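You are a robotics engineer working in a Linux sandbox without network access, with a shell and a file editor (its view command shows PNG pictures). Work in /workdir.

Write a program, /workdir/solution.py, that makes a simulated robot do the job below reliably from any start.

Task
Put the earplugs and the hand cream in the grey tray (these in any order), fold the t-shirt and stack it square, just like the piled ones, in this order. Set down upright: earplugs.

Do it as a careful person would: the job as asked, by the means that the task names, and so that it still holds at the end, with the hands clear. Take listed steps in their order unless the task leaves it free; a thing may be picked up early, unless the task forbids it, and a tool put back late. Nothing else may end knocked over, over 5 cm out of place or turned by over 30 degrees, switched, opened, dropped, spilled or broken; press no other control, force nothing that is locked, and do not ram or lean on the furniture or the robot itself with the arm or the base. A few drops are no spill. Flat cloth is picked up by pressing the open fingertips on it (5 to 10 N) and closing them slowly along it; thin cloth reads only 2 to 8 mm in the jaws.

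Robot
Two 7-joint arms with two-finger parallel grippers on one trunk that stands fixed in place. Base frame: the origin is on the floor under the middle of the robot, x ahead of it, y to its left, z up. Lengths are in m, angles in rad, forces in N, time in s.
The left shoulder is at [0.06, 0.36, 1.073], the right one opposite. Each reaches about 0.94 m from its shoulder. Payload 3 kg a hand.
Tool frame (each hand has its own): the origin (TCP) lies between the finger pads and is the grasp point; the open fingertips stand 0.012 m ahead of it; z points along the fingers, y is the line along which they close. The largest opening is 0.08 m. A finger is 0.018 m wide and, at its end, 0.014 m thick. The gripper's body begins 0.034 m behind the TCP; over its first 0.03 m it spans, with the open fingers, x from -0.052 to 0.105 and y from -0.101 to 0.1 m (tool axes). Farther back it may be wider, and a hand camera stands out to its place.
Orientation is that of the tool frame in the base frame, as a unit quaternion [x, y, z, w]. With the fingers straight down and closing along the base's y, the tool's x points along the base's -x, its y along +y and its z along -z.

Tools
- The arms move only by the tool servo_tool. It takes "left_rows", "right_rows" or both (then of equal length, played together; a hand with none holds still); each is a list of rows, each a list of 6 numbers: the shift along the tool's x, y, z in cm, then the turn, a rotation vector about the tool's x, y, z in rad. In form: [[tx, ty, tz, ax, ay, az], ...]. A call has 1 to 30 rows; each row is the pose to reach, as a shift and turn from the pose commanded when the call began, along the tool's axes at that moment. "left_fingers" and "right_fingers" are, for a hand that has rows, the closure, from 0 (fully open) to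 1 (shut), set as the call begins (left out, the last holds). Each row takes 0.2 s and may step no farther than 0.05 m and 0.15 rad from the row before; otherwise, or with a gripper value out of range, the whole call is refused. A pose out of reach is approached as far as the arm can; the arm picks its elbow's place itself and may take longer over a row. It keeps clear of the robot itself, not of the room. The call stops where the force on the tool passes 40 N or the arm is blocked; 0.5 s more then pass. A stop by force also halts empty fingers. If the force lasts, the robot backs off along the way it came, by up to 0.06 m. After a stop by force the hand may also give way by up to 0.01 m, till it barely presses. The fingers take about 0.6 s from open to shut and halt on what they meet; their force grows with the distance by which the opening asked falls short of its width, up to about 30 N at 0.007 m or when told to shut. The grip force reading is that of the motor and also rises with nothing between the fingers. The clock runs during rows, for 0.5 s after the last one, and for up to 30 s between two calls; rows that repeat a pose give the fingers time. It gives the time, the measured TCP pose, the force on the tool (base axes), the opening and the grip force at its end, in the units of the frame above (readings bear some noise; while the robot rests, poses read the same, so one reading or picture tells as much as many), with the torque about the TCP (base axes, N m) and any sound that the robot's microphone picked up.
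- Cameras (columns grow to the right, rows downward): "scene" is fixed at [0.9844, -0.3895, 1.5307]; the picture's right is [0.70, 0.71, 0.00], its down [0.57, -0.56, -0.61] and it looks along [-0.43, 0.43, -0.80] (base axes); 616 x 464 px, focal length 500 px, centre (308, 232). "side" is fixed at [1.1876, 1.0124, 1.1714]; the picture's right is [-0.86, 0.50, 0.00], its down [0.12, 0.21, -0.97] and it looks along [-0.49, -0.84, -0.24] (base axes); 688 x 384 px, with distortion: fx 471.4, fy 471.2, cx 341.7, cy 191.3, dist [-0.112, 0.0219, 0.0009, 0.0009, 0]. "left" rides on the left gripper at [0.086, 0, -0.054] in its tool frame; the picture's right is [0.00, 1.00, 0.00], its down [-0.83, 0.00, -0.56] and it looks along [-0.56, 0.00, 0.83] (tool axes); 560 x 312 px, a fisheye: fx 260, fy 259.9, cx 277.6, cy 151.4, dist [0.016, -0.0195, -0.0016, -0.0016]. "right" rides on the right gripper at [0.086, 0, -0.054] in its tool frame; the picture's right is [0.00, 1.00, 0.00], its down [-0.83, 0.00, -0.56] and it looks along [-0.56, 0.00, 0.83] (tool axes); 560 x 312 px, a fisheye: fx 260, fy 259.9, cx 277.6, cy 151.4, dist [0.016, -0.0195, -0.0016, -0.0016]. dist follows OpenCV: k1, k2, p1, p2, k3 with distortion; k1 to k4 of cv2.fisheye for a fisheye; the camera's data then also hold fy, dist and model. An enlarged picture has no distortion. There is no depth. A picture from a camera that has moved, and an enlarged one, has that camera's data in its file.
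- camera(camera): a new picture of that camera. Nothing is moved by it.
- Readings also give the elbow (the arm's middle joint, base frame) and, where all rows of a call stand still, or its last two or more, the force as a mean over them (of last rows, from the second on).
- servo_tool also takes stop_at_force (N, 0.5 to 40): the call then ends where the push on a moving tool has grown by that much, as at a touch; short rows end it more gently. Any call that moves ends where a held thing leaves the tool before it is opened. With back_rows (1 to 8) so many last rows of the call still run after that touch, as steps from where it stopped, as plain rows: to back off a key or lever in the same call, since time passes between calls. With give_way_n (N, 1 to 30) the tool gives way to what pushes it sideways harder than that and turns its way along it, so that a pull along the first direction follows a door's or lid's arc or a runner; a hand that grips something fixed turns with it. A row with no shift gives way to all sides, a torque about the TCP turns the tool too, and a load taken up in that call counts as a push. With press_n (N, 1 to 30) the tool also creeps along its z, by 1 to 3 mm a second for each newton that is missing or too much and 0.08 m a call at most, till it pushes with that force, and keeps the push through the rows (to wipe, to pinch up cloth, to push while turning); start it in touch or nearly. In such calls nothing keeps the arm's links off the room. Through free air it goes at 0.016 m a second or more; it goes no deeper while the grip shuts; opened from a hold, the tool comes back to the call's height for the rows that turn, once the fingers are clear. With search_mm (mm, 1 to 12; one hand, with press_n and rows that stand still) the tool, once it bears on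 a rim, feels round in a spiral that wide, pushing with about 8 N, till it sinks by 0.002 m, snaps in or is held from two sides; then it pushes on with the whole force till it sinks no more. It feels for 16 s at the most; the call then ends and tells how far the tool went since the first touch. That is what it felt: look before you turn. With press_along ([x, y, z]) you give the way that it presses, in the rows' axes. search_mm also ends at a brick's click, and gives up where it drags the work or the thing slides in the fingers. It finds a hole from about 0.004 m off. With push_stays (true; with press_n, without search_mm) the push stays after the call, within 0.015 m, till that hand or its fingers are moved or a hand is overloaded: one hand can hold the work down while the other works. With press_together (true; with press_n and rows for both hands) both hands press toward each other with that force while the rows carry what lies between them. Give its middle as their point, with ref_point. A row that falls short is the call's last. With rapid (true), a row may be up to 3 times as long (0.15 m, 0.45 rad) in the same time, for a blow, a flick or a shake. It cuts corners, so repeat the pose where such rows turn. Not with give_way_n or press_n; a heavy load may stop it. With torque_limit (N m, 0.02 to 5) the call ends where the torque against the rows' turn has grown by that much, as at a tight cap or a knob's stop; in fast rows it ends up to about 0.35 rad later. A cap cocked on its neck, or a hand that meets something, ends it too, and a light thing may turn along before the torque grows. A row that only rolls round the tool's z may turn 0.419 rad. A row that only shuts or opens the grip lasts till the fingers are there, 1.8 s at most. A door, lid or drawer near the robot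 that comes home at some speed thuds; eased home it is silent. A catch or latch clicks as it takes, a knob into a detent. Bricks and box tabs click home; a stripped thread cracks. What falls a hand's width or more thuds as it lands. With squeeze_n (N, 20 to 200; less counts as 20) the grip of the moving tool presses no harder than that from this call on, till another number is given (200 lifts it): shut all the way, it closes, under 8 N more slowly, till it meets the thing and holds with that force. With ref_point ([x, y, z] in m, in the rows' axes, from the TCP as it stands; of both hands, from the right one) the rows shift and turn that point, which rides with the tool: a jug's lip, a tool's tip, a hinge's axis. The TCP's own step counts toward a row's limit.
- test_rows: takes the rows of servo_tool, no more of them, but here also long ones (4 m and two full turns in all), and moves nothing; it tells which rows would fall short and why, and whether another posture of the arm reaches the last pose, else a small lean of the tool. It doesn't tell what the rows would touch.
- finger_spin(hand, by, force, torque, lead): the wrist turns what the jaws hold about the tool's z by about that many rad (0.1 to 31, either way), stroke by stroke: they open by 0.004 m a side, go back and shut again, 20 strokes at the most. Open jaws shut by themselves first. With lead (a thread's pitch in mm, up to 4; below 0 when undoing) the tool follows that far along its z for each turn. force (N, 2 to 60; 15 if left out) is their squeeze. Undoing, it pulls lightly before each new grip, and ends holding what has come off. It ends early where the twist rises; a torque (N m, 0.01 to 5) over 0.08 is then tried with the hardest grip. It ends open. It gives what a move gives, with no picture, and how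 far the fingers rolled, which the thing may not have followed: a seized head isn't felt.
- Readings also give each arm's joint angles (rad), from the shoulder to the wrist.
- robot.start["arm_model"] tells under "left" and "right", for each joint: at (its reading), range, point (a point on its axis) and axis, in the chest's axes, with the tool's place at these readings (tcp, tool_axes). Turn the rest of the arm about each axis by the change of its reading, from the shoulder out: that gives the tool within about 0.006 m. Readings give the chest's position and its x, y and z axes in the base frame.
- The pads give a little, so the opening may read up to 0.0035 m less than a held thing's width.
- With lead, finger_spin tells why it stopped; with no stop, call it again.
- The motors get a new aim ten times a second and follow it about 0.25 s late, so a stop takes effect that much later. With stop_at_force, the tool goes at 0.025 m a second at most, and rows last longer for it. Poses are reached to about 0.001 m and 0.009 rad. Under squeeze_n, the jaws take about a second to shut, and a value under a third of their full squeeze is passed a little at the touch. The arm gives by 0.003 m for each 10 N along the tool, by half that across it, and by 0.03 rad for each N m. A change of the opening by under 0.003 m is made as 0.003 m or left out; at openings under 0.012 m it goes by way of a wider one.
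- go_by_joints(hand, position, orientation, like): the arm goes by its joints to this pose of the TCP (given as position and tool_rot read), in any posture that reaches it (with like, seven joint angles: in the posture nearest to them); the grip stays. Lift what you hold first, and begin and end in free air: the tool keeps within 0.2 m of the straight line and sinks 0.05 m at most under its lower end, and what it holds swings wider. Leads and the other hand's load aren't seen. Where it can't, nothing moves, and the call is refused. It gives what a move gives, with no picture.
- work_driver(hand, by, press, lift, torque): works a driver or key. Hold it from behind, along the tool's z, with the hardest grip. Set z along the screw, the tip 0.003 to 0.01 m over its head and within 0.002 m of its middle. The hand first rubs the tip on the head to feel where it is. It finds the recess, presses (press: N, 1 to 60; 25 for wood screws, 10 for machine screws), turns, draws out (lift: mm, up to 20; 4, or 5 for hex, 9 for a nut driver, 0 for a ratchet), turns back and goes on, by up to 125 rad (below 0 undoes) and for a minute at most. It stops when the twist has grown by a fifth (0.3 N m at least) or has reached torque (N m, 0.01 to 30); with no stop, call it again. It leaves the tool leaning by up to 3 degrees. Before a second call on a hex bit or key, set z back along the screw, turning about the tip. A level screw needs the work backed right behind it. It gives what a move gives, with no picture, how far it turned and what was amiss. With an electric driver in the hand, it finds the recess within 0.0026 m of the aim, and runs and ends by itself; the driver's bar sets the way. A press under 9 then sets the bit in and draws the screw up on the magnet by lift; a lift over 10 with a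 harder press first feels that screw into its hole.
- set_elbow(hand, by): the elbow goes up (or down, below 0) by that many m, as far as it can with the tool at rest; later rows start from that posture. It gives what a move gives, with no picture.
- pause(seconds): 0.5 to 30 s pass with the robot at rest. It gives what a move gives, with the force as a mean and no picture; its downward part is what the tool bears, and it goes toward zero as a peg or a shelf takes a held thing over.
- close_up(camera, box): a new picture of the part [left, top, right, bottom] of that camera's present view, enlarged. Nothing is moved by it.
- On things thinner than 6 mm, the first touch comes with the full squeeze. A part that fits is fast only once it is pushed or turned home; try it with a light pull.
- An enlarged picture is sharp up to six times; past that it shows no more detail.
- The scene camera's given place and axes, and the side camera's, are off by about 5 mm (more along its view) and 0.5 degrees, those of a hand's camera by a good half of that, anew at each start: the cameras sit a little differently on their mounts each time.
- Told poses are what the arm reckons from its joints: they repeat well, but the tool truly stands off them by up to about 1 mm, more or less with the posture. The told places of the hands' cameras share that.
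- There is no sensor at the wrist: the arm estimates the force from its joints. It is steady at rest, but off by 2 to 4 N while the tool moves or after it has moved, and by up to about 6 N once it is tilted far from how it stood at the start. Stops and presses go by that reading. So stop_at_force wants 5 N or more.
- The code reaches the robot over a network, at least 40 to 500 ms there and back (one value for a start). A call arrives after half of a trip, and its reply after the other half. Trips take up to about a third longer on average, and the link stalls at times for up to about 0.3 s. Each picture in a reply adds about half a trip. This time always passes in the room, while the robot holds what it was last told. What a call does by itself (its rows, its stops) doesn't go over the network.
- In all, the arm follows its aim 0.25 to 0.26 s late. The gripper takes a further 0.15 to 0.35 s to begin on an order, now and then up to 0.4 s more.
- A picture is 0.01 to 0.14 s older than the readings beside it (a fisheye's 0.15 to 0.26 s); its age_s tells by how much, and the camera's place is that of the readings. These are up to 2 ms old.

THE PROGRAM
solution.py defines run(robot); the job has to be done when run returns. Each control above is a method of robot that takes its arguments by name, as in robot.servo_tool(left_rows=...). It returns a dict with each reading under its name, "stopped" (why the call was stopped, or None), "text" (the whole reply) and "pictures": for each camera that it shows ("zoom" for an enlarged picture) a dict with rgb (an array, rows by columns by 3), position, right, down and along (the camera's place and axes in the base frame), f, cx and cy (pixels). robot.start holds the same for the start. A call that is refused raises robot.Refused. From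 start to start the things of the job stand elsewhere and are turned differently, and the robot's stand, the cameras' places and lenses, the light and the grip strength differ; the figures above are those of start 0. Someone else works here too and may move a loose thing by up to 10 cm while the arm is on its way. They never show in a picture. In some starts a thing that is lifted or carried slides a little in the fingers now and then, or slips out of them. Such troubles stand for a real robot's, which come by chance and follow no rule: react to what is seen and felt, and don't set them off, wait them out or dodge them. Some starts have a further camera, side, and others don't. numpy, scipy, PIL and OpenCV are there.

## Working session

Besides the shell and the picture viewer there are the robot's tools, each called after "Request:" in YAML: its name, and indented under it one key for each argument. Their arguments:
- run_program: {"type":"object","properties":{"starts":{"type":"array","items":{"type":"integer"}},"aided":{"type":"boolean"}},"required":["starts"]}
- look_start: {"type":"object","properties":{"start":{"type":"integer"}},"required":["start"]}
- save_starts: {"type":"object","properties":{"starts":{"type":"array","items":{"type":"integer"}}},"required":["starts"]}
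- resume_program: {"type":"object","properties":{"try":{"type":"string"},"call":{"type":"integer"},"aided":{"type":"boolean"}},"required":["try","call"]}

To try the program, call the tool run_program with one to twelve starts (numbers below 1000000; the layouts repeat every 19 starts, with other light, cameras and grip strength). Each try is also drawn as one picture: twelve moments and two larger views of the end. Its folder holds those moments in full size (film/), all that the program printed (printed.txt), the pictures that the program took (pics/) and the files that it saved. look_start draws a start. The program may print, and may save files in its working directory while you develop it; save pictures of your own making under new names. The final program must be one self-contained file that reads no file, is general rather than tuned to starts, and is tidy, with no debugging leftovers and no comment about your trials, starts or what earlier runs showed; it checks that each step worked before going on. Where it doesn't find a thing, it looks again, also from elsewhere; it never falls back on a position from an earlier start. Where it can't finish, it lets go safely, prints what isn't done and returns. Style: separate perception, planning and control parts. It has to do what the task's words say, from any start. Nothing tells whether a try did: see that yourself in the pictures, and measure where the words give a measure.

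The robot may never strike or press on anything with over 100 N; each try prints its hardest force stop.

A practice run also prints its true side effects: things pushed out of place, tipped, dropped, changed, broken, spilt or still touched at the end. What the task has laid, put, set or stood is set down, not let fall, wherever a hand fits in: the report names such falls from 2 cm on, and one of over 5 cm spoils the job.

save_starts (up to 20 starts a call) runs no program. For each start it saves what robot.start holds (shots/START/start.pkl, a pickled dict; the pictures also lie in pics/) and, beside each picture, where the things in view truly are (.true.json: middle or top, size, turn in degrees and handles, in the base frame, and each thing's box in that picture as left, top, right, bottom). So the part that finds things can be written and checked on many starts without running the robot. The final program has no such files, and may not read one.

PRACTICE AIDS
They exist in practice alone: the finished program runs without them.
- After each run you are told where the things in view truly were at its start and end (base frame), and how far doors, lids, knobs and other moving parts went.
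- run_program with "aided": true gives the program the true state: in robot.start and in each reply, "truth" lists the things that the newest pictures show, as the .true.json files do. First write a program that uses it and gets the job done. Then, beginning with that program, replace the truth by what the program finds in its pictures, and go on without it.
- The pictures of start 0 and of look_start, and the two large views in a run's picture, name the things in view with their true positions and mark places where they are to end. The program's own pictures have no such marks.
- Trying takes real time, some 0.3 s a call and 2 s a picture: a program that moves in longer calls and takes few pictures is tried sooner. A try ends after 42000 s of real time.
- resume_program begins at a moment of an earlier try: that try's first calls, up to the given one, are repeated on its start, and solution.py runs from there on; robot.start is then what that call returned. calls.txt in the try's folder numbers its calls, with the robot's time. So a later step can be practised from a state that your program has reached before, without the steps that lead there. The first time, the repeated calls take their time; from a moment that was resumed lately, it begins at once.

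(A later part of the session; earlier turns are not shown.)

```bash
cd /workdir && cat src/b_see.py
```

```text
# ---------------------------------------------------------------------------------- perception

class Picture:
    """A hand camera's picture, as maps that are positive where a colour shows."""

    def __init__(self, data, opening, z, mount_shift=(0, 0, 0)):
        self.data = data
        self.axes = np.array([data["right"], data["down"], data["along"]], float)
        self.eye = data["position"] + np.asarray(mount_shift) @ self.axes
        rgb = data["rgb"].astype(np.float32) + 3
        self.maps = {"seen": self._clear_view(opening).astype(np.float32), "rgb": rgb}
        table = self.sample("rgb", lifted(Grid((0.56, 1.1), (-0.9, 0.5), 0.01).points, z)).reshape(-1, 3)
        table = table[np.isfinite(table[:, 0])]
        if len(table) < 20:
            table = rgb.reshape(-1, 3)
        white = np.median(table[table.sum(1) >= np.percentile(table.sum(1), 70)], 0)
        red, green, blue = np.moveaxis(rgb / white, -1, 0)
        self.maps["blue"] = np.minimum(blue - 1.45 * red, blue - 1.1 * green)
        self.maps["orange"] = np.minimum.reduce([red - 1.12 * green, red - 1.22 * blue, 3 * green - red])
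        self.maps["green"] = np.minimum(green - 1.35 * red, green - 1.2 * blue)
        self.maps["light"] = (red + green + blue) / 3

    def _clear_view(self, opening):
        """The pixels that lie inside the lens circle and are not hidden by the fingers."""
        data = self.data
        rows, columns = np.indices(data["rgb"].shape[:2])
        u, v = (columns - data["cx"]) / data["f"], (rows - data["cy"]) / data["f"]
        between_fingers = (abs(u) < 4 * opening - 0.06) & (v < 0.48)
        return (np.hypot(u, v) < 1.04) & ((v < 0.2) | between_fingers) & (rows > 0)

    def pixels(self, points):
        data = self.data
        x, y, z = np.moveaxis((points - self.eye) @ self.axes.T, -1, 0)
        radius = np.hypot(x, y) + 1e-9
        angle = np.minimum(np.arctan2(radius, z), 1.3)
        scale = angle * np.polyval([*data["dist"][::-1], 1], angle ** 2) / radius
        return data["cx"] + data["f"] * x * scale, data["cy"] + data["fy"] * y * scale

    def sample(self, name, points):
        """A map's values at a two-dimensional array of points; nan where they are out of view."""
        u, v = (c.astype(np.float32) for c in self.pixels(points))
        values = cv2.remap(self.maps[name].astype(np.float32), u, v, cv2.INTER_LINEAR)
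        values[cv2.remap(self.maps["seen"], u, v, cv2.INTER_LINEAR) < 0.99] = np.nan
        return values

    def shadow(self, points, z):
        """Where points appear on the level plane at height z."""
        offset = points - self.eye
        return (self.eye + offset * (z - self.eye[2]) / offset[..., 2:])[..., :2]


class Grid:
    """A raster over a part of the table, with x along its rows and y down its columns."""

    def __init__(self, xs, ys, cell):
        self.origin, self.cell = np.array([xs[0], ys[0]]), cell
        self.points = np.stack(np.meshgrid(np.arange(*xs, cell), np.arange(*ys, cell)), -1)
        self.x, self.y = self.points[..., 0], self.points[..., 1]

    @classmethod
    def around(cls, centre, reach, cell):
        return cls((centre[0] - reach, centre[0] + reach), (centre[1] - reach, centre[1] + reach), cell)

    def view(self, pictures, name, z):
        """A map seen from above; the nearest camera counts most."""
        total, weights = 0, 1e-12
        for picture in pictures:
            values = picture.sample(name, lifted(self.points, z))
            weight = np.isfinite(values) * np.exp(-distance(self.points, picture.eye[:2]) / 0.06)
            total, weights = total + weight * np.nan_to_num(values), weights + weight
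        return np.where(weights > 1e-11, total / weights, np.nan)

    def hull(self, points):
        """The mask of the points' convex hull."""
        corners = cv2.convexHull(np.round((points - self.origin) / self.cell * 16).astype(np.int32))
        return cv2.fillConvexPoly(np.zeros(self.x.shape, np.uint8), corners, 1, shift=4) > 0

    def _disc(self, size):
        return cv2.getStructuringElement(cv2.MORPH_ELLIPSE, (int(size / self.cell) | 1,) * 2)

    def opened(self, mask, size):
        return cv2.morphologyEx(mask.astype(np.uint8), cv2.MORPH_OPEN, self._disc(size)) > 0

    def grown(self, mask, by):
        return cv2.dilate(mask.astype(np.uint8), self._disc(2 * by)) > 0

    def outlines(self, mask, least_area):
        """The anticlockwise outlines of a mask's patches, largest first."""
        found = cv2.findContours(mask.astype(np.uint8), cv2.RETR_EXTERNAL, cv2.CHAIN_APPROX_NONE)[0]
        found = [self.origin + self.cell * contour[::-1, 0] for contour in found]
        return sorted((line for line in found if area(line) > least_area), key=area, reverse=True)


def area(outline):
    return cross(outline, np.roll(outline, -1, 0)).sum() / 2


def bounding_box(outline):
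    centre, (length, width), angle = cv2.minAreaRect(outline.astype(np.float32))
    if width > length:
        length, width, angle = width, length, angle + 90
    return Box(Place(np.array(centre), wrap(angle, 180)), length, width)


def climb(score, start, steps, rounds=5):
    """The parameters near start with the best score, by a search with halving steps."""
    best, top = np.array(start, float), score(start)
    moves = np.vstack([np.diag(steps), -np.diag(steps)])
    for _ in range(rounds):
        for _ in range(20):
            scores = [score(best + move) for move in moves]
            if max(scores) <= top:
                break
            best, top = best + moves[np.argmax(scores)], max(scores)
        moves = moves / 2
    return best


def find_mount_shift(picture, tool):
    """How far the camera sits from its told place, in its own axes, going by the open pads."""
    pads = tool.point + np.array([[0.0007, side * FULL_OPENING / 2, 0.0176] for side in (-1, 1)]) @ tool.axes.T
    value = picture.data["rgb"].max(2).astype(np.float32)
    value /= np.percentile(value[100:200], 90)
    seen = []
    for side, u, v in zip((-1, 1), *picture.pixels(pads)):
        left, top = int(u) - 55 + 12 * side, int(v) - 25
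        window = cv2.resize(value[top:top + 80, left:left + 110], None, fx=4, fy=4)
        dark = cv2.morphologyEx((window < 0.33).astype(np.uint8), cv2.MORPH_OPEN, np.ones((25, 25), np.uint8))
        count, labels, stats, _ = cv2.connectedComponentsWithStats(dark)
        if count < 2:
            return None
        pad = labels == 1 + np.argmax(stats[1:, cv2.CC_STAT_AREA])
        inner = np.flatnonzero(pad.any(0))[0 if side > 0 else -1]
        tip = np.median(pad.take(inner + side * np.arange(50, 90, 4), 1, mode="clip").argmax(0))
        seen.append([left + inner / 4, top + tip / 4])

    def misfit(shift):
        return np.transpose(picture.pixels(pads - shift @ picture.axes)).ravel() - np.ravel(seen)

    fit = least_squares(misfit, np.zeros(3), x_scale=0.001)
    return fit.x if abs(fit.fun).max() < 1.5 and np.linalg.norm(fit.x) < 0.015 else None


def find_bench(pictures, z):
    """The table's front and left edges: long straight steps from its bright top to the floor."""
    grid = Grid((0.4, 0.85), (-0.3, 0.9), 0.002)
    light = grid.view(pictures, "light", z)
    rise = np.nan_to_num(light[:, 4:] - light[:, :-4]).clip(-0.15, 0.15).mean(0)
    front = grid.x[0, 2 + middle_of_peak(rise)]
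    fall = np.nan_to_num(light[:-4] - light[4:]).clip(-0.15, 0.15)[:, grid.x[0] > front].mean(1)
    left = grid.y[2 + middle_of_peak(fall), 0]
    return Bench(z, front, left) if min(rise.max(), fall.max()) > 0.04 else None


def middle_of_peak(values):
    return np.argmax(np.convolve(values, [1, 2, 3, 2, 1], "same"))


def bench_grid(bench, cell):
    return Grid((bench.front + 0.004, 1.1), (-1.05, bench.left - 0.004), cell)


def find_bare_spot(pictures, bench):
    """The bare spot near the left arm that lies farthest from every thing on the table."""
    grid = bench_grid(bench, 0.005)
    taken = grid.opened(~(grid.view(pictures, "light", bench.z) > 0.8), 0.015)
    room = cv2.distanceTransform((~taken).astype(np.uint8), cv2.DIST_L2, 3) * grid.cell
    handy = (grid.x > bench.front + 0.03) & (grid.y < bench.left - 0.03)
    handy &= distance(grid.points, SHOULDER["left"][:2]) < 0.76
    return grid.points.reshape(-1, 2)[np.argmax(room * handy)]


def jar_skin(jar):
    """Points on the coloured parts of a jar, from its middle, and their normals scaled by area."""
    cell = 0.002
    around = unit(np.arange(0, 360, np.degrees(cell / jar.radius)))
    heights = np.concatenate([np.arange(low + cell / 2, high, cell) for low, high in jar.bands])
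    lid = Grid.around((0, 0), jar.radius, cell).points.reshape(-1, 2)
    lid = lid[distance(lid, 0) < jar.radius]
    ends = [1, 0] if jar.plain else [1]
    points = np.vstack([lifted(lid, end * jar.height) for end in ends] + [lifted(jar.radius * around, z) for z in heights])
    normals = np.vstack([lifted(0 * lid, 2 * end - 1) for end in ends] + [lifted(around, 0)] * len(heights))
    return points - [0, 0, jar.height / 2], normals * cell ** 2


def find_jar(picture, bench, jar, known=None):
    """How a jar lies, or None: it is tipped by 0, 90 or 180 degrees, its lid toward the angle.

    Where it is known how it lay before, only its place is found anew.
    """
    grid, middle = bench_grid(bench, 0.002), bench.z + jar.height / 2
    behind = picture.shadow(lifted(grid.points, middle), bench.z)
    on_bench = (behind[..., 0] > bench.front) & (behind[..., 1] < bench.left - 0.01)
    mask = grid.grown(grid.opened((grid.view([picture], jar.colour, middle) > 0.01) & on_bench, 0.004), 0.006)
    boxes = [bounding_box(patch) for patch in grid.outlines(mask, jar.radius ** 2)]
    boxes = [box for box in boxes if box.width > 0.018 and box.length < 0.16]
    points, normals = jar_skin(jar)
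    period = 180 if jar.plain else 360

    def agreement(tip, x, y, angle=0):
        """How much of the jar's colour would show where it is seen, and how much in all."""
        turn = Rotation.from_euler("yz", (tip, angle), degrees=True).as_matrix()
        skin = points @ turn.T + (x, y, bench.z + jar.radius if tip == 90 else middle)
        sight = picture.eye - skin
        shown = ((normals @ turn.T * sight).sum(1) / distance(sight, 0) ** 3).clip(0)
        return shown @ np.nan_to_num(picture.sample(jar.colour, skin[None])[0] / 0.12).clip(-1, 1), shown.sum()

    def fit(tip, *start):
        return tip, *climb(lambda place: agreement(tip, *place)[0], start, [0.006, 0.006, 12][:len(start)], 4)

    for centre in (box.place.centre for box in boxes[:2]):
        best = fit(known.tip, *centre, known.angle) if known else fit(0, *centre)
        if not known and (jar.plain or np.divide(*agreement(*best)) < 0.75):
            fits = [best, *(fit(90, *centre, angle) for angle in range(0, period, 45)),
                    *(fit(180, *centre + 0.01 * unit(angle)) for angle in range(0, 360, 90) if not jar.plain)]
            note("fits", [round(agreement(*lie)[0] / agreement(*best)[0], 2) for lie in fits])
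            best = max(fits, key=lambda lie: agreement(*lie)[0] * (0.95 if lie[0] else 1))
        note("jar", jar.name, np.array(best), np.divide(*agreement(*best)))
        if np.divide(*agreement(*best)) > 0.25:
            return Lie(np.array(best[1:3]), wrap(best[3], period) if best[0] == 90 else 0, best[0])
    return None


def fit_box(picture, guess, kind, foot, top, resize=False):
    """Fit a box that stands between two heights to its outline; also gives the share that fits."""
    (centre, angle), length, width = guess
    for reach in kind.reaches:
        offsets = np.arange(-reach, reach, 0.001)
        slopes, misses, in_view = [], [], 0
        for side, (depth, span) in enumerate([(length, width), (width, length)] * 2):
            edge = Place(centre + unit(angle + 90 * side) * depth / 2, angle + 90 * side)
            stations = np.linspace(-0.42, 0.42, 19)
            stations = span * stations[abs(stations) >= kind.notch * (side == 0)]
            faces_camera = local(edge, picture.eye[:2])[0] > 0
            points = lifted(spot(edge, offsets[None], stations[:, None]), foot if faces_camera else top)
            for station, profile in zip(stations, picture.sample(kind.map, points)):
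                in_view += np.isfinite(profile[abs(offsets) < 0.006]).all()
                ends = kind.find_ends(profile)
                if len(ends):
                    slopes.append([*unit(edge.angle), -station, resize * (1 - side % 2) / 2, resize * (side % 2) / 2])
                    misses.append(min(offsets[ends] + 0.0005, key=abs))
        if len(misses) < 18:
            return guess, 0
        slopes, misses, weights = np.array(slopes), np.array(misses), np.ones(len(misses))
        for _ in range(15):
            change = np.linalg.solve(slopes.T * weights @ slopes + 1e-6 * np.eye(5), slopes.T * weights @ misses)
            weights = 1 / (1 + ((slopes @ change - misses) / kind.tolerance) ** 2)
        centre, angle = centre + change[:2], angle + np.degrees(change[2])
        length, width = length + change[3], width + change[4]
    return Box(Place(centre, angle), length, width), (weights > 0.3).sum() / max(in_view, 32)


def best_fit(picture, guesses, kind, foot, top):
    """The best of the fits from several guesses, or None if none is good."""
    best, best_share = None, 0.55
    for guess in guesses:
        box, share = fit_box(picture, guess, kind, foot, top)
        if share > best_share:
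            best, best_share = box, share
        if share > 0.8:
            break
    return best


def variations(box, shift):
    centre, angle = box.place
    changes = [(0, 0), (0, 20), (0, -20)] + [(shift * unit(way), 0) for way in (0, 90, 180, 270)]
    return [box._replace(place=Place(centre + move, angle + turn)) for move, turn in changes]


def cloth_ends(blue):
    """Where cloth gives way to something else along a profile."""
    return [i for i in np.flatnonzero((blue[:-1] > 0) & (blue[1:] <= 0))
            if (blue[max(i - 8, 0):i] > 0).all() and not (blue[i + 1:i + 8] > 0).any()]


def wall_ends(light):
    """Where a dark wall gives way to the table along a profile."""
    step = np.nan_to_num((light[5:] - light[:-5]) * (light[:-5] < 0.8 * light[5:]) * (light[5:] > 0.55))
    return [np.argmax(step) + 2] if step.max() > 0.1 else []


PILE_OUTLINE = Outline("blue", cloth_ends, reaches=(0.07, 0.045, 0.03, 0.02), tolerance=0.004, notch=0.28)
TRAY_OUTLINE = Outline("light", wall_ends, reaches=(0.035, 0.02, 0.01), tolerance=0.002, notch=0)


def find_tray(picture, bench):
    """The tray's place, or None."""
    grid = bench_grid(bench, 0.002)
    coloured = np.any([grid.view([picture], name, bench.z) > 0 for name in ("blue", "orange", "green")], 0)
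    dark = (grid.view([picture], "light", bench.z) < 0.58) & ~grid.grown(grid.opened(coloured, 0.006), 0.01)
    guesses = [guess for patch in grid.outlines(grid.grown(dark, 0.006), 0.004)[:3]
               for guess in variations(Box(bounding_box(patch).place, TRAY_LENGTH, TRAY_WIDTH), 0.03)]
    tray = best_fit(picture, guesses, TRAY_OUTLINE, bench.z, bench.z + TRAY_HEIGHT)
    return tray and tray.place._replace(angle=wrap(tray.place.angle, 180))


def cloth_outlines(pictures, bench, height, grid=None, pile=None):
    """The outlines of the blue cloth, seen at a height above the table, without the pile."""
    grid = grid or Grid((bench.front - 0.05, 1.15), (-1.05, 0.6), 0.002)
    mask = grid.view(pictures, "blue", bench.z + height) > 0
    if pile:
        top = lifted(rectangle(pile.place, pile.length + 0.04, pile.width + 0.02), bench.z + ROUGH_PILE_HEIGHT)
        seen = [picture.shadow(top, bench.z + height) for picture in pictures[-1:]]
        mask &= ~grid.hull(np.vstack([top[:, :2], *seen]))
    return grid.outlines(grid.opened(mask, 2.5 * grid.cell), 0.01)


def follow_pile(picture, bench, guess, height=ROUGH_PILE_HEIGHT):
    """A pile of known size near where it is expected, or None."""
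    return best_fit(picture, variations(guess, 0.07), PILE_OUTLINE, bench.z + 0.008, bench.z + height)


def find_pile(picture, bench):
    """The pile: the patch of cloth that fills a rectangle. Its angle points to the collar."""
    for outline in cloth_outlines([picture], bench, ROUGH_PILE_HEIGHT):
        place, length, width = bounding_box(outline)
        if area(outline) > 0.85 * length * width and 0.2 < width and length < 0.45:
            along, across = local(place, outline)
            middle = along[abs(across) < 0.02]
            if middle.max() + middle.min() > 0:
                place = place._replace(angle=wrap(place.angle + 180))
            pile, share = fit_box(picture, Box(place, length, width), PILE_OUTLINE,
                                  bench.z + 0.008, bench.z + ROUGH_PILE_HEIGHT, resize=True)
            if share > 0.6:
                return pile
    return None


def evenly(outline, spacing=0.002):
    """An outline, lightly smoothed, with evenly spaced points."""
    smooth = np.mean([np.roll(outline, shift, 0) for shift in range(-2, 3)], 0)
    closed = np.vstack([smooth, smooth[:1]])
    way = np.r_[0, np.cumsum(distance(closed[1:], closed[:-1]))]
    stations = np.arange(0, way[-1], spacing)
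    return np.stack([np.interp(stations, way, closed[:, axis]) for axis in (0, 1)], -1)


def corners(line, scale, least_turn):
    """The convex corners of an evenly spaced outline, judged over legs of the given length."""
    leg = max(2, round(scale / distance(line[0], line[1])))
    before, after = line - np.roll(line, leg, 0), np.roll(line, -leg, 0) - line
    turn = wrap(heading(after) - heading(before))
    peak = np.max([np.roll(turn, shift) for shift in range(-leg, leg + 1)], 0)
    return [Corner(line[i], turn[i], heading(before[i]) + turn[i] / 2 + 90, i)
            for i in np.flatnonzero((turn >= peak) & (turn > least_turn))]


def corner_pairs(line, found, shortest, longest):
    """Pairs of corners on the side facing the robot, with the outline's depth between them."""
    for left in found:
        for right in found:
            span = right.point - left.point
            if shortest < np.linalg.norm(span) < longest and abs(wrap(heading(span) + 90)) < 30:
                place = Place((left.point + right.point) / 2, wrap(heading(span) + 90))
                between = np.roll(line, -left.index, 0)[:(right.index - left.index) % len(line)]
                yield place, np.linalg.norm(span), local(place, between)[0]


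def find_cuffs(outline):
    """The two cuffs of the dropped shirt: the corner nearest to the robot and the one beside it."""
    line = evenly(outline, 0.001)
    blunt = corners(line, 0.03, 55)
    if not blunt:
        return None
    first = min(blunt, key=lambda corner: corner.point[0])
    beside = [corner for corner in corners(line, 0.009, 30) if 0.07 < distance(corner.point, first.point) < 0.16]
    if not beside:
        return None
    return sorted([first, max(beside, key=lambda corner: corner.turn)], key=lambda corner: -corner.point[1])


def find_hem(outline):
    """The straight edge that faces the robot: the place of its middle and its length."""
    line = evenly(outline)
    edges = [(place, length) for place, length, depth in corner_pairs(line, corners(line, 0.04, 50), 0.38, 0.56)
             if abs(depth).max() < 0.025]
    return min(edges, key=lambda edge: edge[0].centre[0], default=None)


def find_collar(outline):
    """The place midway between the collar's two tips, with the angle that points down the shirt."""
    line = evenly(outline)
    necks = [place for place, _, depth in corner_pairs(line, corners(line, 0.02, 25), 0.12, 0.19)
             if 0.007 < depth.max() < 0.06 and depth.min() > -0.006]
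    return min(necks, key=lambda place: place.centre[0], default=None)


def extent(outline, place, across, band=0.006):
    """How far along a place the outline begins and ends at a distance to its left."""
    along, side = local(place, outline)
    along = along[abs(side - across) < band]
    return (along.min(), along.max()) if len(along) else (np.nan, np.nan)


def find_laid_hem(pictures, bench, y):
    """The hem's place while the hands hold the rest of the shirt above it; None if it hangs off the table."""
    grid = Grid((bench.front, 0.7), (y - 0.2, y + 0.2), 0.002)
    blue = grid.view(pictures, "blue", bench.z + 0.004)
    bare_ends = np.arange(len(blue)), np.argmin(blue <= 0, 1)
    edge = grid.points[bare_ends][blue[bare_ends] > 0]
    halves = [edge[side * (edge[:, 1] - y) > 0.05] for side in (1, -1)]
    if min(len(half) for half in halves) < 10:
        return None
    left, right = (np.median(half, 0) for half in halves)
    x = (left[0] + right[0]) / 2
    return Place(np.array([x, y]), np.clip(heading(left - right) - 90, -7, 7)) if x > bench.front + 0.006 else None


def find_print(pictures, outline, z):
    """The place of the white lettering on the shirt's chest, or None."""
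    grid = Grid.around(outline.mean(0), 0.25, 0.002)
    inside = ~grid.grown(~grid.hull(outline), 0.035)
    white = grid.opened(grid.view(pictures, "light", z) > 0.75, 0.004) & inside
    patches = grid.outlines(grid.grown(white, 0.01), 0.004)
    if not patches:
        return None
    place = bounding_box(patches[0]).place
    return place._replace(angle=wrap(place.angle + 90, 180))
```

```bash
cd /workdir && cat src/c_plan.py src/d_ctl.py dev/wrap.py
```

```text
# ------------------------------------------------------------------------------------ planning

EASY_STRETCH, FULL_STRETCH = 0.69, 0.705
MIDDLE_YAW = {"left": -55, "right": 55}
PILE_GYRATION = (0.125, 0.145, 0.165)
PUSH_CREEP = 0.25
EASY_JOINTS = [0, 0.3, 0, 1.8, 0, 1.2, 0]


def tool_axes(angles):
    """The axes of a hand from its lean about x and y and its yaw, in radians."""
    turn = Rotation.from_rotvec([*angles[:2], 0]) * Rotation.from_euler("z", angles[2])
    return turn.as_matrix() @ np.diag([-1.0, 1, -1])


def tool_angles(hand, axes):
    """The inverse of tool_axes, with the yaw counted the way round that this wrist can turn."""
    lean = np.arccos(np.clip(-axes[2, 2], -1, 1)) * unit(heading(axes[:, 2]) - 90)
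    yaw = heading(tool_axes([*lean, 0]).T @ axes[:, 0] * [1, -1, 1])
    return np.append(lean, np.radians(wrap(yaw - MIDDLE_YAW[hand]) + MIDDLE_YAW[hand]))


def pose(xy, z, yaw=0, tilt=0, toward=None):
    """A hand pointing down, turned by yaw, its fingers leaning by tilt toward a heading."""
    lean = tilt * unit((yaw if toward is None else toward) - 90)
    return Pose(lifted(xy, z), tool_axes(np.radians([*lean, yaw])))


def shifted(start, by):
    return Pose(start.point + by, start.axes)


def raised(start, by):
    return shifted(start, (0, 0, by))


def stretch(hand, target):
    """The distance from the shoulder to the wrist's centre at a pose."""
    flange = target.point - 0.2104 * target.axes[:, 2] - SHOULDER[hand]
    axial = flange @ target.axes[:, 2]
    return np.hypot(axial, np.linalg.norm(flange - axial * target.axes[:, 2]) - 0.088)


def reaching(hand, xy, z, yaw=None, tilt=0, limit=EASY_STRETCH):
    """A pose that leans away from the shoulder by tilt, or as much more as it takes to get there."""
    outward = heading(xy - SHOULDER[hand][:2])
    poses = [pose(xy, z, outward if yaw is None else yaw, lean, outward) for lean in range(tilt, 90, 2)]
    stretches = np.array([stretch(hand, target) for target in poses])
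    return poses[np.argmax(stretches <= max(limit, stretches.min() + 0.002))]


def straight_ahead(y):
    return Place(np.array([0, y]), 0)


def abreast(line, along, z, half_span, tilt=0, yaws=(-90, 90)):
    """Both hands side by side, so far along a line, as when they hold up a cloth."""
    return {hand: reaching(hand, spot(line, along, side * half_span), z, yaw, tilt)
            for hand, side, yaw in zip(HANDS, (1, -1), yaws)}


def in_line(middle, angle, z, half_span, tilt=0):
    """Both hands on a line; the angle points from the right hand to the left one."""
    return {"left": reaching("left", middle + half_span * unit(angle), z, angle - 180, tilt, 0.70),
            "right": reaching("right", middle - half_span * unit(angle), z, angle, tilt, 0.70)}


def fingertips_at(target, gap):
    """The pose that has the lower edge of its fingertips a gap above the target's point."""
    lean = np.arccos(np.clip(-target.axes[2, 2], -1, 1))
    height = FINGERTIP * np.cos(lean) + 0.009 * np.sin(lean)
    return shifted(target, np.append(-FINGERTIP * target.axes[:2, 2], gap + height))


def plan_tracks(starts, legs, step):
    """The poses of each hand, row by row. A leg is a Swing or just the poses to go to."""
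    paces = {"even": lambda s: s, "soft": lambda s: (1 - np.cos(np.pi * s)) / 2,
             "start": lambda s: 1 - np.cos(np.pi * s / 2), "stop": lambda s: np.sin(np.pi * s / 2)}
    legs = [leg if isinstance(leg, Swing) else Swing(None, "even", leg) for leg in legs]
    tracks = {hand: [starts[hand]] for hand in HANDS if any(hand in leg.poses for leg in legs)}
    for rows, pace, poses in legs:
        ends = {hand: np.array([[*point, *tool_angles(hand, axes)] for point, axes in (track[-1], poses.get(hand, track[-1]))])
                for hand, track in tracks.items()}
        rows = rows or 1 + int(max(max(distance(a[:3], b[:3]) / step, distance(a[3:], b[3:]) / 0.14) for a, b in ends.values()))
        for hand, (start, end) in ends.items():
            way = start + np.outer(paces[pace](np.arange(1, rows + 1) / rows), end - start)
            tracks[hand] += [Pose(row[:3], tool_axes(row[3:])) for row in way]
    return tracks


def in_tray(jar, centre, tray):
    along, across = local(tray, centre)
    return abs(along) < TRAY_LENGTH / 2 - jar.radius + 0.01 and abs(across) < TRAY_WIDTH / 2 - jar.radius + 0.01


def plan_slot(jar, tray, other, other_centre):
    """The place in the tray where a jar and the fingers fit, with the hand's yaw as its angle."""
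    along, across = Grid((-0.052, 0.053), (-0.016, 0.017), 0.002).points.reshape(-1, 2).T
    fingers = 0.02 if jar.turn else 0
    other_along, other_across = local(tray, other_centre)
    room = np.min([TRAY_LENGTH / 2 - TRAY_WALL - abs(along) - jar.radius - fingers,
                   TRAY_WIDTH / 2 - TRAY_WALL - abs(across) - jar.radius,
                   np.hypot((abs(along - other_along) - fingers).clip(0), across - other_across) - jar.radius - other.radius], 0)
    best = np.argmax(room.clip(None, 0.011) - 0.02 * np.hypot(along - jar.slot, across))
    return Place(spot(tray, along[best], across[best]), tray.angle + jar.turn)


def plan_jar_move(centre, slot, z, obstacles):
    """The poses to take a standing jar and to set it down, with the open fingers well clear."""
    best, best_cost = None, np.inf
    for yaw in range(-135, 76, 15):
        for tilt in range(0, 31, 5):
            poses = pose(centre, z, yaw, tilt), pose(slot.centre, z, slot.angle, tilt)
            if max(stretch("left", target) for target in poses) <= FULL_STRETCH:
                fingers = centre + np.outer([-0.05, 0.05], unit(yaw + 90))
                room = distance(obstacles[:, None], fingers).min(initial=0.035)
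                cost = tilt / 1500 + abs(yaw - slot.angle) / 30000 - room
                if cost < best_cost:
                    best, best_cost = poses, cost
                break
    return best


def plan_carry(start, end, other, other_centre):
    """The legs that carry a jar, no higher than the tray's wall and the other jar call for."""
    way = plan_tracks({"left": start}, [{"left": end}], 0.02)["left"]
    hurdles = [other.height if distance(at.point[:2], other_centre) < 0.085 else TRAY_HEIGHT for at in way]
    return [{"left": raised(at, hurdle + 0.014)} for at, hurdle in zip(way, hurdles)]


def plan_tray_hold(tray, jars):
    """The point of a long wall, as distances along and across the tray, that is clear of the jars."""
    def cost(point):
        inner_finger = spot(tray, point[0], point[1] / 2)
        room = min(distance(inner_finger, place.centre) - jar.radius for jar, place in jars.items())
        return 0.02 * (point[0] - point[1]) - min(room, 0.02)

    return min(((along, side * (TRAY_WIDTH - TRAY_WALL) / 2) for along in np.linspace(-0.062, 0.02, 9) for side in (1, -1)), key=cost)


def misplacement(place, goal):
    """How far a place is from a goal, with 6 degrees counting as much as a centimetre."""
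    return max(distance(place.centre, goal.centre), abs(wrap(place.angle - goal.angle)) / 600)


def plan_drag(pile, goal, bench, left_limit):
    """Where to press on the pile and the curve to drag that point along, as places of the finger.

    The pile turns about the finger as a trailer does. Curves are tried for several spreads of its
    friction, and the shortest one that ends at the goal's angle for all of them is taken.
    """
    start = pile.place
    pins = np.array([(0, 0)] + [(0.11 * size * a, 0.08 * size * b) for size in (0.3, 0.6, 1)
                                for a in (-1, 0, 1) for b in (-1, 0, 1) if a or b])
    bends = Grid((-0.36, 0.37), (-0.36, 0.37), 0.04).points.reshape(-1, 2)
    pins, bends = np.repeat(pins, len(bends), 0), np.tile(bends, (len(pins), 1))
    first, last = spot(start, *pins.T), spot(goal, *pins.T)
    s = np.linspace(0, 1, 25)[:, None, None]
    curves = first + s * (last - first) + 2 * s * (1 - s) * bends
    arm, bearing = np.linalg.norm(pins, axis=1), heading(pins)
    angles = [np.full((len(PILE_GYRATION), len(pins)), float(start.angle))]
    for step in np.diff(curves, axis=0):
        lever = arm[:, None] * unit(angles[-1] + bearing)
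        angles.append(angles[-1] + np.degrees(cross(lever, step) / (np.square(PILE_GYRATION)[:, None] + arm ** 2)))
    miss = np.mean(wrap(angles[-1] - goal.angle) ** 2, 0)
    angles = np.array(angles)[:, 1]
    centres = curves - arm[:, None] * unit(angles + bearing)
    sweep = centres[..., 1] + abs(unit(angles)[..., ::-1]) @ [pile.length / 2, pile.width / 2]
    excess = [distance(curves, SHOULDER["right"][:2]) - 0.785,
              bench.front + 0.03 - curves[..., 0],
              min(bench.front + 0.07, start.centre[0]) - centres[..., 0],
              min(start.centre[1], goal.centre[1]) - 0.1 - centres[..., 1],
              sweep - np.maximum(left_limit, np.maximum(sweep[0], sweep[-1]))]
    length = distance(curves[1:], curves[:-1]).sum(0)
    best = np.argmin(miss / 36 + length / 0.12 + arm / 0.2 + 400 * np.clip(excess, 0, None).max(1).sum(0))
    count = int(length[best] / 0.02) + 3
    way = np.r_[0, np.cumsum(distance(curves[1:, best], curves[:-1, best]))] + 1e-6 * np.arange(len(s))
    x, y, angle = (np.interp(np.linspace(0, way[-1], count), way, values)
                   for values in (*curves[:, best].T, angles[:, best]))
    return [Place(np.array(point), turn - angle.mean()) for *point, turn in zip(x, y, angle)]


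def plan_push(pile, goal, way):
    """The places that two fingers pass as they push the pile by its rim, and where it stops.

    The way is the push's angle to the pile: 0 from its lower end, -90 from its left side. The pile
    follows like a cart. How sharply it turns is set by the fingers' offset from its middle and by
    the slant of their push, which also makes them creep along the rim.
    """
    depth, breadth = (pile.width, pile.length) if way else (pile.length, pile.width)

    def course(offset, first_slant, last_slant, length, steps=16):
        slants = np.linspace(first_slant, last_slant, steps)
        offsets = offset + PUSH_CREEP * np.r_[0, np.cumsum(slants)] * length / steps
        turns = np.degrees(-(offsets[1:] + slants * depth / 2) / PILE_GYRATION[1] ** 2 * length / steps)
        angles = pile.place.angle + way + np.r_[0, np.cumsum(turns)]
        headings = angles[1:] - turns / 2
        moves = (unit(headings) + slants[:, None] * unit(headings + 90)) * length / steps
        places = Place(pile.place.centre + np.cumsum(np.vstack([[0, 0], moves]), 0), angles)
        return Place(spot(places, -depth / 2 - 0.012, offsets), angles), Place(places.centre[-1], angles[-1] - way)

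    def misfit(plan):
        fingers, end = course(*plan)
        overreach = max(distance(fingers.centre, SHOULDER["right"][:2]).max() - 0.78, 0)
        return [*(end.centre - goal.centre) / 0.01, wrap(end.angle - goal.angle) / 8, overreach / 0.002,
                *plan[:3] / [0.15, 0.5, 0.5]]

    most = np.array([breadth / 2 - 0.08, 0.4, 0.4, 0.5])
    plan = least_squares(misfit, [0, 0, 0, 0.1], bounds=(most * [-1, -1, -1, 0], most), x_scale=most).x
    fingers, end = course(*plan, int(plan[3] / 0.015) + 2)
    return [Place(*place) for place in zip(*fingers)], end


# ------------------------------------------------------------------------------------- control

class Arms:
    """Moves the two hands and keeps the latest readings."""

    def __init__(self, robot):
        self.robot, self.reading = robot, robot.start

    def pose(self, hand):
        return Pose(np.array(self.reading[hand + "_position"], float),
                    Rotation.from_quat(self.reading[hand + "_tool_rot"]).as_matrix())

    def opening(self, hand):
        return self.reading[hand + "_opening"]

    def load(self, hand):
        return self.reading[hand + "_ft_force"][2]

    def _servo(self, rows, openings, options):
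        call = {hand + "_rows": hand_rows for hand, hand_rows in rows.items()}
        call.update({hand + "_fingers": float(np.clip(1 - opening / FULL_OPENING, 0, 1))
                     for hand, opening in (openings or {}).items() if hand in rows})
        try:
            self.reading = self.robot.servo_tool(**call, **options)
        except self.robot.Refused as refusal:
            raise Trouble(f"a move was refused: {refusal}") from refusal
        return self.reading["stopped"]

    def move(self, *legs, openings=None, step=0.048, **options):
        """Follow the legs. Tells whether a touch that was felt for ended the move."""
        tracks = plan_tracks({hand: self.pose(hand) for hand in HANDS}, legs, step)
        for first in range(0, len(next(iter(tracks.values()))) - 1, 30):
            rows = {}
            for hand, track in tracks.items():
                base = track[first]
                rows[hand] = [[*(100 * (point - base.point) @ base.axes).tolist(),
                               *Rotation.from_matrix(base.axes.T @ axes).as_rotvec().tolist()]
                              for point, axes in track[first + 1:first + 31]]
            rapid = any(distance(a.point, b.point) > 0.0495 or Rotation.from_matrix(a.axes.T @ b.axes).magnitude() > 0.148
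                        for track in tracks.values() for a, b in zip(track[first:first + 30], track[first + 1:]))
            stopped = self._servo(rows, openings, dict(options, rapid=True) if rapid else options)
            if stopped and "stop_at_force" in options:
                return True
            if stopped:
                raise Trouble(f"a move was stopped: {stopped}")
        for hand, track in tracks.items():
            if distance(self.pose(hand).point, track[-1].point) > 0.03:
                raise Trouble(f"the {hand} hand did not get where it should")
        return False

    def gets_to(self, hand, *poses):
        """Try a move that the other arm may be in the way of; the arms keep clear of each other."""
        with suppress(Trouble):
            self.move(*({hand: target} for target in poses))
        return distance(self.pose(hand).point, poses[-1].point) < 0.004

    def unwind(self, hand):
        """Bring the elbow back above the arm if it has swung aside. The hand must be in free air."""
        if abs(self.reading[hand + "_joint angles"][2]) > 0.45:
            try:
                self.reading = self.robot.go_by_joints(hand=hand, position=self.reading[hand + "_position"],
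                                                       orientation=self.reading[hand + "_tool_rot"], like=EASY_JOINTS)
            except self.robot.Refused:
                self.reading = self.robot.set_elbow(hand=hand, by=0.3)

    def stay(self, hands, rows=1, openings=None, **options):
        self._servo({hand: [[0.0] * 6] * rows for hand in hands}, openings, options)

    def set_fingers(self, hands, opening, **options):
        self.stay(hands, openings={hand: opening for hand in hands}, **options)

    def rise(self, hands, by):
        self.move({hand: raised(self.pose(hand), by) for hand in hands})

    def lower(self, hand, z, slack=0.008):
        """Go straight down to a height or a touch. Tells whether the hand came that near to the height."""
        for force in (5, 9):
            here = self.pose(hand)
            self.move({hand: raised(here, z - here.point[2])}, step=0.005, stop_at_force=force)
            if self.pose(hand).point[2] < z + slack:
                return True
        return False

    def release(self, hands, opening, away=(0, 0, 0.08)):
        self.set_fingers(hands, opening)
        self.move({hand: shifted(self.pose(hand), away) for hand in hands})

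    def touch_down(self, hands, force):
        """Creep down until each hand presses on what lies under it."""
        for _ in range(8):
            self.stay(hands, 3, press_n=force)
            if min(self.load(hand) for hand in hands) > force - 2.5:
                return
        raise Trouble("nothing was felt under the fingers")

    def pinch(self, targets, opening=0.04, thickness=0.004, force=7):
        """Press the open fingertips on cloth at the targets and close them along it."""
        contacts = {hand: fingertips_at(target, thickness) for hand, target in targets.items()}
        self.move(*({hand: raised(contact, gap) for hand, contact in contacts.items()} for gap in (0.05, 0.016, 0.005, 0)),
                  openings={hand: opening for hand in targets})
        self.touch_down(list(targets), force)
        self.set_fingers(list(targets), 0, press_n=force, squeeze_n=200)

    def drag(self, contacts, *legs, opening=0.02, step=0.048):
        """Press on a thing, about at the contacts, and slide it. Tells how much higher it was felt."""
        self.move(*({hand: raised(contact, gap) for hand, contact in contacts.items()} for gap in (0.07, 0.025, 0.01)),
                  openings={hand: opening for hand in contacts})
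        self.touch_down(list(contacts), 6)
        higher = {hand: self.pose(hand).point[2] - contact.point[2] for hand, contact in contacts.items()}
        self.move(*({hand: raised(leg[hand], higher[hand]) for hand in leg} for leg in legs), step=step, press_n=10)
        self.rise(list(contacts), 0.08)
        return max(higher.values())

    def push(self, hand, places, z):
        """Push a thing along the table with the open fingers, their tips just above the height z."""
        places = [places[0]._replace(centre=spot(places[0], back, 0)) for back in (-0.04, -0.022, -0.008)] + places
        poses = [fingertips_at(pose(place.centre, z, place.angle, 4), 0.005) for place in places]
        self.move(*({hand: raised(poses[0], gap)} for gap in (0.1, 0.025, 0.008, 0)), openings={hand: FULL_OPENING})
        self.move(*({hand: target} for target in poses[1:]), stop_at_force=20)
        here = self.pose(hand)
        back = shifted(here, np.append(0.035 * here.axes[:2, 0], 0.005))
        self.move({hand: back}, {hand: raised(back, 0.1)})


# ---- DEV WRAPPER
import time as _time, traceback as _tb, sys as _sys, pickle as _pk, base64 as _b64


def LOG(*a):
    with open('log.txt', 'a') as f:
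        print(*a, file=f)


def note(*a):
    with np.printoptions(precision=3, suppress=True, linewidth=200):
        LOG('   #', *[round(x, 4) if isinstance(x, float) else x for x in a])


_print = print
def print(*a, **k):
    _print(*a, **k)
    if 'file' not in k: LOG('   PRINT', *a)


class Spy:
    def __init__(s, robot, n=0):
        s.r, s.start, s.Refused, s.n, s.cpu = robot, robot.start, robot.Refused, n, _time.process_time()

    def __getattr__(s, name):
        def call(**a):
            cpu = _time.process_time() - s.cpu
            rep = getattr(s.r, name)(**a)
            s.n += 1
            fr, who = _sys._getframe(1), []
            while fr and len(who) < 3:
                if fr.f_code.co_name not in ('_servo', '<listcomp>', '<genexpr>', '<lambda>', '<dictcomp>', 'move', 'stay', 'picture', 'look_from', 'run'): who.append(fr.f_code.co_name)
                fr = fr.f_back
            f = lambda v, n=3: ','.join(f'{x:.{n}f}' for x in v)
            o = f"[{s.n}] {'<'.join(who)} {a.get('camera') or len(a.get('left_rows') or a.get('right_rows') or [])} t={rep.get('time_s')} w={_time.time() % 100000:.0f}" + (f' cpu={cpu:.1f}' if cpu > 0.5 else '')
            for h in HANDS:
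                if h + '_rows' in a: o += f" | {h[0]} {f(rep[h + '_position'])} F{f(rep[h + '_ft_force'], 0)} o{rep[h + '_opening'] * 1000:.1f} g{rep[h + '_grip_force']:.0f}" + (' q' + f(rep[h + '_joint angles'], 1) if QLOG else '')
                if a.get('hand') == h: o += f" | {name} {h[0]} {f(rep[h + '_position'])} q{f(rep[h + '_joint angles'], 1)}"
            if rep.get('stopped'): o += ' STOP ' + str(rep['stopped'])[:90]
            if 'camera' in a:
                for t in rep.get('truth') or []:
                    if 'neck' in t: o += f"\n      T hem {f(t['own_corners'][0])} {f(t['own_corners'][1])} cuff {f(t['own_corners'][2])} {f(t['own_corners'][3])} neck {f(t['neck'])} top {t['top_z']} C {' '.join(f(c[:2]) for c in t['corners'])}"
                    elif 'centre' in t and TRUTH and any(k in t['name'] for k in TRUTH): o += f"\n      T {t['name']} {f(t['centre'])} {t.get('yaw')}"
            LOG(o)
            s.cpu = _time.process_time()
            return rep
        return call


def keep(job, tag, **more):
    state = {k: v for k, v in vars(job).items() if k not in ('robot', 'arms')}
    LOG(f'STATE {tag} {job.robot.n} ' + repr(dict(state, **more)).replace('\n', ' ').replace('np.float64', '').replace('array(', 'np.array('))


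def restore(job, state):
    vars(job).update(state)


TRUTH = ('folded',)
QLOG = True
_final_run = run


def run(robot):
    try:
        dev(robot)
    except Exception:
        LOG(_tb.format_exc())
        _print(_tb.format_exc().strip().split("\n")[-1])


def after(name, extra=None):
    inner = getattr(Job, name)
    def outer(job, *a, **k):
        out = inner(job, *a, **k)
        if extra: extra(job)
        keep(job, name, **({'OUT': out} if out is not None and name != 'see_half' else {}))
        return out
    outer.__code__ = outer.__code__.replace(co_name='run')
    setattr(Job, name, outer)


def scene(job): job.robot.camera(camera='scene')
def top(job):
    c = job.pile.place.centre
    job.look_from(0.42, right=(np.clip(c[0] - 0.1, 0.5, 0.66), max(c[1], -0.68)))
def hooks():
    for n in ('survey', 'fill_tray', 'clear_tray_away', 'spread', 'turn_over', 'fold_in_half', 'see_half', 'fetch_pile', 'return_tray', 'return_pile'): after(n)
    after('take_crease'); after('fold_onto_pile'); after('lies_square')
```

```bash
cd /workdir && ls runs/057_start165 && ls runs/057_start165/pics | tail -20 && dev/rl.sh 057 165 "hem|collar|half|hang_out|lay_|PRINT" | tail -50; cat dev/views.py dev/rl.sh
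```

```text
calls.txt
film
film.png
log.txt
pics
printed.txt
solution.py
100_left.json
100_left.png
101_right.json
101_right.png
114_left.json
114_left.png
115_right.json
115_right.png
124_left.json
124_left.png
125_right.json
125_right.png
130_left.json
130_left.png
131_right.json
131_right.png
144_left.json
144_left.png
145_right.json
145_right.png
      T hem 0.758,-0.388,0.742 0.780,-0.382,0.741 cuff 0.596,-0.181,0.741 0.687,-0.274,0.746 neck 0.854,0.012,0.746 top 0.814 C 0.930,-0.440 0.865,0.031 0.688,-0.045 0.742,-0.472
      T hem 0.681,-0.297,0.756 0.636,0.160,0.758 cuff 0.892,0.315,0.752 0.881,-0.334,0.755 neck 0.888,0.030,0.772 top 0.788 C 0.918,-0.345 0.902,0.308 0.632,0.161 0.681,-0.297
   # hem edge ([ 0.659, -0.071]), angle=(6.343)) 0.457
[89] see_shirt<fold_in_half<insist 12 t=173.4 | l 0.560,0.159,1.099 F1,2,-0 o80.1 g0 | r 0.560,-0.181,1.099 F-0,-2,-2 o79.6 g0
[90] see_shirt<fold_in_half<insist left t=None
      T hem 0.849,-0.239,0.780 0.840,0.228,0.766 cuff 0.715,0.252,0.758 0.761,-0.262,0.766 neck 0.628,-0.008,0.742 top 0.809 C 0.902,-0.244 0.919,0.229 0.716,0.299 0.726,-0.286
[91] see_shirt<fold_in_half<insist right t=None
      T hem 0.849,-0.239,0.780 0.840,0.228,0.766 cuff 0.715,0.252,0.758 0.761,-0.262,0.766 neck 0.628,-0.008,0.742 top 0.809 C 0.902,-0.244 0.919,0.229 0.716,0.299 0.726,-0.286
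   # collar ([ 0.61 , -0.006]), angle=(3.575))
[95] swing<lay_lower_half<fold_in_half 14 t=187.6 | l 0.582,0.227,1.435 F2,2,-2 o4.2 g26 | r 0.585,-0.137,1.435 F-1,0,-0 o2.6 g3
[96] swing<lay_lower_half<fold_in_half 22 t=192.7 | l 0.871,0.226,1.138 F-1,2,1 o4.2 g26 | r 0.870,-0.137,1.137 F-3,0,-1 o2.6 g3
[97] swing<lay_lower_half<fold_in_half 12 t=195.7 | l 0.761,0.227,0.910 F1,2,2 o4.0 g26 | r 0.760,-0.136,0.911 F-0,-2,-0 o2.6 g3
[98] lay_lower_half<fold_in_half<insist left t=None
      T hem 0.507,-0.172,0.720 0.527,0.274,0.703 cuff 0.818,0.297,0.767 0.783,-0.221,0.757 neck 0.730,0.053,0.839 top 0.911 C 0.848,-0.202 0.874,0.291 0.529,0.276 0.507,-0.172
[99] lay_lower_half<fold_in_half<insist right t=None
      T hem 0.507,-0.172,0.720 0.527,0.274,0.703 cuff 0.818,0.297,0.767 0.783,-0.220,0.757 neck 0.729,0.053,0.840 top 0.911 C 0.848,-0.202 0.874,0.291 0.529,0.276 0.507,-0.172
   # hem 0.5 None inset 0.082 height 0.397
[100] swing<lay_lower_half<fold_in_half 14 t=199.5 | l 0.582,0.228,1.441 F0,2,-2 o4.0 g26 | r 0.580,-0.136,1.440 F-2,-0,-1 o2.6 g3
[101] swing<lay_lower_half<fold_in_half 22 t=204.6 | l 0.872,0.226,1.146 F-0,1,0 o3.7 g26 | r 0.870,-0.137,1.146 F-2,0,-1 o2.6 g3
[102] swing<lay_lower_half<fold_in_half 12 t=207.8 | l 0.759,0.226,0.911 F0,2,-0 o3.7 g26 | r 0.760,-0.135,0.909 F-1,-2,-1 o2.6 g3
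[103] lay_lower_half<fold_in_half<insist left t=None
      T hem 0.558,-0.166,0.755 0.559,0.275,0.742 cuff 0.801,0.298,0.762 0.796,-0.218,0.755 neck 0.730,0.054,0.836 top 0.912 C 0.914,-0.170 0.908,0.297 0.559,0.288 0.558,-0.166
[104] lay_lower_half<fold_in_half<insist right t=None
      T hem 0.558,-0.166,0.755 0.559,0.275,0.742 cuff 0.801,0.298,0.762 0.795,-0.218,0.755 neck 0.729,0.053,0.836 top 0.911 C 0.914,-0.170 0.908,0.297 0.559,0.288 0.558,-0.166
   # hem 0.551 ([0.551, 0.045]), angle=(-0.458)) inset 0.082 height 0.405
[105] swing<lay_shoulders<fold_in_half 2 t=209.2 | l 0.709,0.229,0.900 F2,2,2 o3.7 g26 | r 0.704,-0.135,0.900 F2,-1,1 o2.6 g3
[106] swing<lay_shoulders<fold_in_half 5 t=211.5 | l 0.623,0.228,0.764 F1,4,4 o3.7 g26 | r 0.618,-0.134,0.765 F-1,-0,2 o2.6 g3
[107] set_fingers<release<lay_shoulders 1 t=212.8 | l 0.623,0.229,0.764 F1,4,3 o39.6 g0 | r 0.618,-0.134,0.764 F-0,-0,-2 o39.6 g0
[108] release<lay_shoulders<fold_in_half 2 t=213.9 | l 0.623,0.228,0.844 F0,2,1 o39.6 g0 | r 0.618,-0.134,0.845 F0,-0,-1 o39.6 g0
[109] drag<hang_out<fold_in_half 14 t=217.3 | l 0.790,0.196,0.765 F-0,1,1 o39.6 g0 | r 0.788,-0.125,0.765 F-2,-0,1 o39.6 g0
[110] touch_down<drag<hang_out 3 t=218.5 | l 0.790,0.195,0.761 F-0,2,2 o39.6 g0 | r 0.789,-0.124,0.761 F-1,-1,3 o39.6 g0
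[111] touch_down<drag<hang_out 3 t=219.8 | l 0.791,0.195,0.759 F-1,2,4 o39.6 g0 | r 0.789,-0.124,0.760 F-1,-1,5 o39.6 g0
[112] drag<hang_out<fold_in_half 23 t=225.1 | l 0.810,0.195,0.759 F-1,2,4 o39.6 g0 | r 0.810,-0.126,0.760 F-3,-1,4 o39.6 g0
[113] rise<drag<hang_out 2 t=226.2 | l 0.810,0.196,0.839 F-1,2,-1 o39.6 g0 | r 0.810,-0.126,0.838 F0,-1,-1 o39.6 g0
[114] see_shirt<see_half<stack_shirt 8 t=229.2 | l 0.560,0.215,1.100 F-1,2,2 o79.6 g0 | r 0.561,-0.125,1.101 F-1,-0,-1 o79.6 g0
[115] see_shirt<see_half<stack_shirt left t=None
      T hem 0.579,-0.169,0.754 0.573,0.277,0.742 cuff 0.742,0.324,0.746 0.744,-0.228,0.746 neck 0.577,0.049,0.747 top 0.773 C 0.884,-0.171 0.883,0.296 0.573,0.290 0.580,-0.176
[116] see_shirt<see_half<stack_shirt right t=None
      T hem 0.579,-0.169,0.754 0.573,0.277,0.742 cuff 0.742,0.324,0.746 0.744,-0.228,0.746 neck 0.577,0.049,0.747 top 0.773 C 0.884,-0.171 0.883,0.296 0.573,0.290 0.580,-0.176
   # half ([0.563, 0.203]), angle=(-9.310)) ([0.737, 0.038]), angle=0.0) -43.448 [((-0.232), (0.084)), ((-0.123), (0.219))]
#!/usr/bin/env python3
# views.py RUN starts pattern[,z] [slice] : top-down views of the pictures whose log line matches; pairs of left/right are merged
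exec(open('/workdir/dev/see.py').read())
xr=eval(os.environ.get('X','0.48,1.08')); yr=eval(os.environ.get('Y','-0.4,0.45')); res=float(os.environ.get('R',0.002)); C=int(os.environ.get('C',0))
pat,z=(sys.argv[3]+',0.745').split(',')[:2]; z=float(z); rows=[]
def render(ps,xr,yr):
    g=Grid(xr,yr,res); ch=[]
    for k in range(3):
        for p in ps: p.maps['c']=p.maps['rgb'][...,k]
        ch.append(np.nan_to_num(g.view(ps,'c',z)))
    im=np.stack(ch[::-1],-1).clip(0,255); im=255*(im/255)**float(os.environ.get('G',0.8))
    im=np.ascontiguousarray(im.astype(np.uint8).transpose(1,0,2)[::-1,::-1])
    px=lambda x,y:(int(round(im.shape[1]-1-(y-yr[0])/res)),int(round(im.shape[0]-1-(x-xr[0])/res)))
    for x in np.arange(np.ceil(xr[0]*10),xr[1]*10)/10:
        for y in np.arange(np.ceil(yr[0]*10),yr[1]*10)/10: cv2.drawMarker(im,px(x,y),(0,0,255),cv2.MARKER_CROSS,5)
        cv2.putText(im,f'{x:.1f}',(0,px(x,0)[1]),0,0.35,(0,0,255),1)
    for y in np.arange(np.ceil(yr[0]*10),yr[1]*10)/10: cv2.putText(im,f'{y:.1f}',(px(0,y)[0]-10,im.shape[0]-2),0,0.35,(0,0,255),1)
    return im,px
for rs in sys.argv[2].split(','):
    run,s=rs.split(':') if ':' in rs else (sys.argv[1],rs)
    groups=[]; last=None
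    for p,f,l,T,st in calls(run,s,pat):
        n=int(l[1:l.index(']')])
        if last==n-1 and len(groups[-1][0])==1 and f.endswith('right') and groups[-1][1].endswith('left'): groups[-1][0].append(p); groups[-1][2]=groups[-1][2]|T
        else: groups.append([[p],f,T,n])
        last=n
    if len(sys.argv)>4: groups=eval(f'groups[{sys.argv[4]}]') if ':' in sys.argv[4] else [groups[int(k)] for k in sys.argv[4].split(',') if -len(groups)<=int(k)<len(groups)]
    row=[]
    for ps,f,T,n in groups:
        if os.environ.get('A'):
            c=ps[0].eye[:2]+[0.17,0]; c=T['pile'][:2] if 'pile' in T else c; a=float(os.environ['A']); xr=(c[0]-a,c[0]+a-1e-6); yr=(c[1]-a,c[1]+a-1e-6)
        im,px=render(ps,xr,yr)
        for k,col in (('hem',(0,255,255)),('cuff',(255,0,255)),('neck',(0,255,0))):
            for q in T.get(k,[]): cv2.circle(im,px(*q[:2]),3,col,1)
        if 'pile' in T and os.environ.get('A'):
            cv2.polylines(im,[np.array([px(*q) for q in rectangle(Place(T['pile'][:2],T['pile'][3]+90),0.372,0.286)])],True,(0,200,255),1)
        for col,t in(((0,0,0),3),((0,255,255),1)): cv2.putText(im,f'{s}:[{n}] {f[:3]}',(30,14),0,0.45,col,t)
        row.append(im)
    rows.append(row)
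if C: flat=sum(rows,[]); rows=[flat[k:k+C] for k in range(0,len(flat),C)]
rows=[r for r in rows if r]; n=max(map(len,rows)); h,w=rows[0][0].shape[:2]
cv2.imwrite('/workdir/v/o.png',np.vstack([np.hstack([cv2.resize(i,(w,h)) for i in r]+[np.zeros((h,w,3),np.uint8)]*(n-len(r))) for r in rows]))
#!/bin/bash
# rl.sh RUN START regex : matching log lines, short
sed 's/ q[-0-9.,]*//g; s/np.float64//g; s/\(\.[0-9]\{3\}\)[0-9]*/\1/g; s/ w=[0-9]*//; s/Place(centre=array//g; s/array//g; s/<dev[^ ]*//' /workdir/runs/$1_start$2/log.txt | grep -v "STATE\|folded" | grep -E "$3" | uniq | cut -c1-${WW:-180}
```

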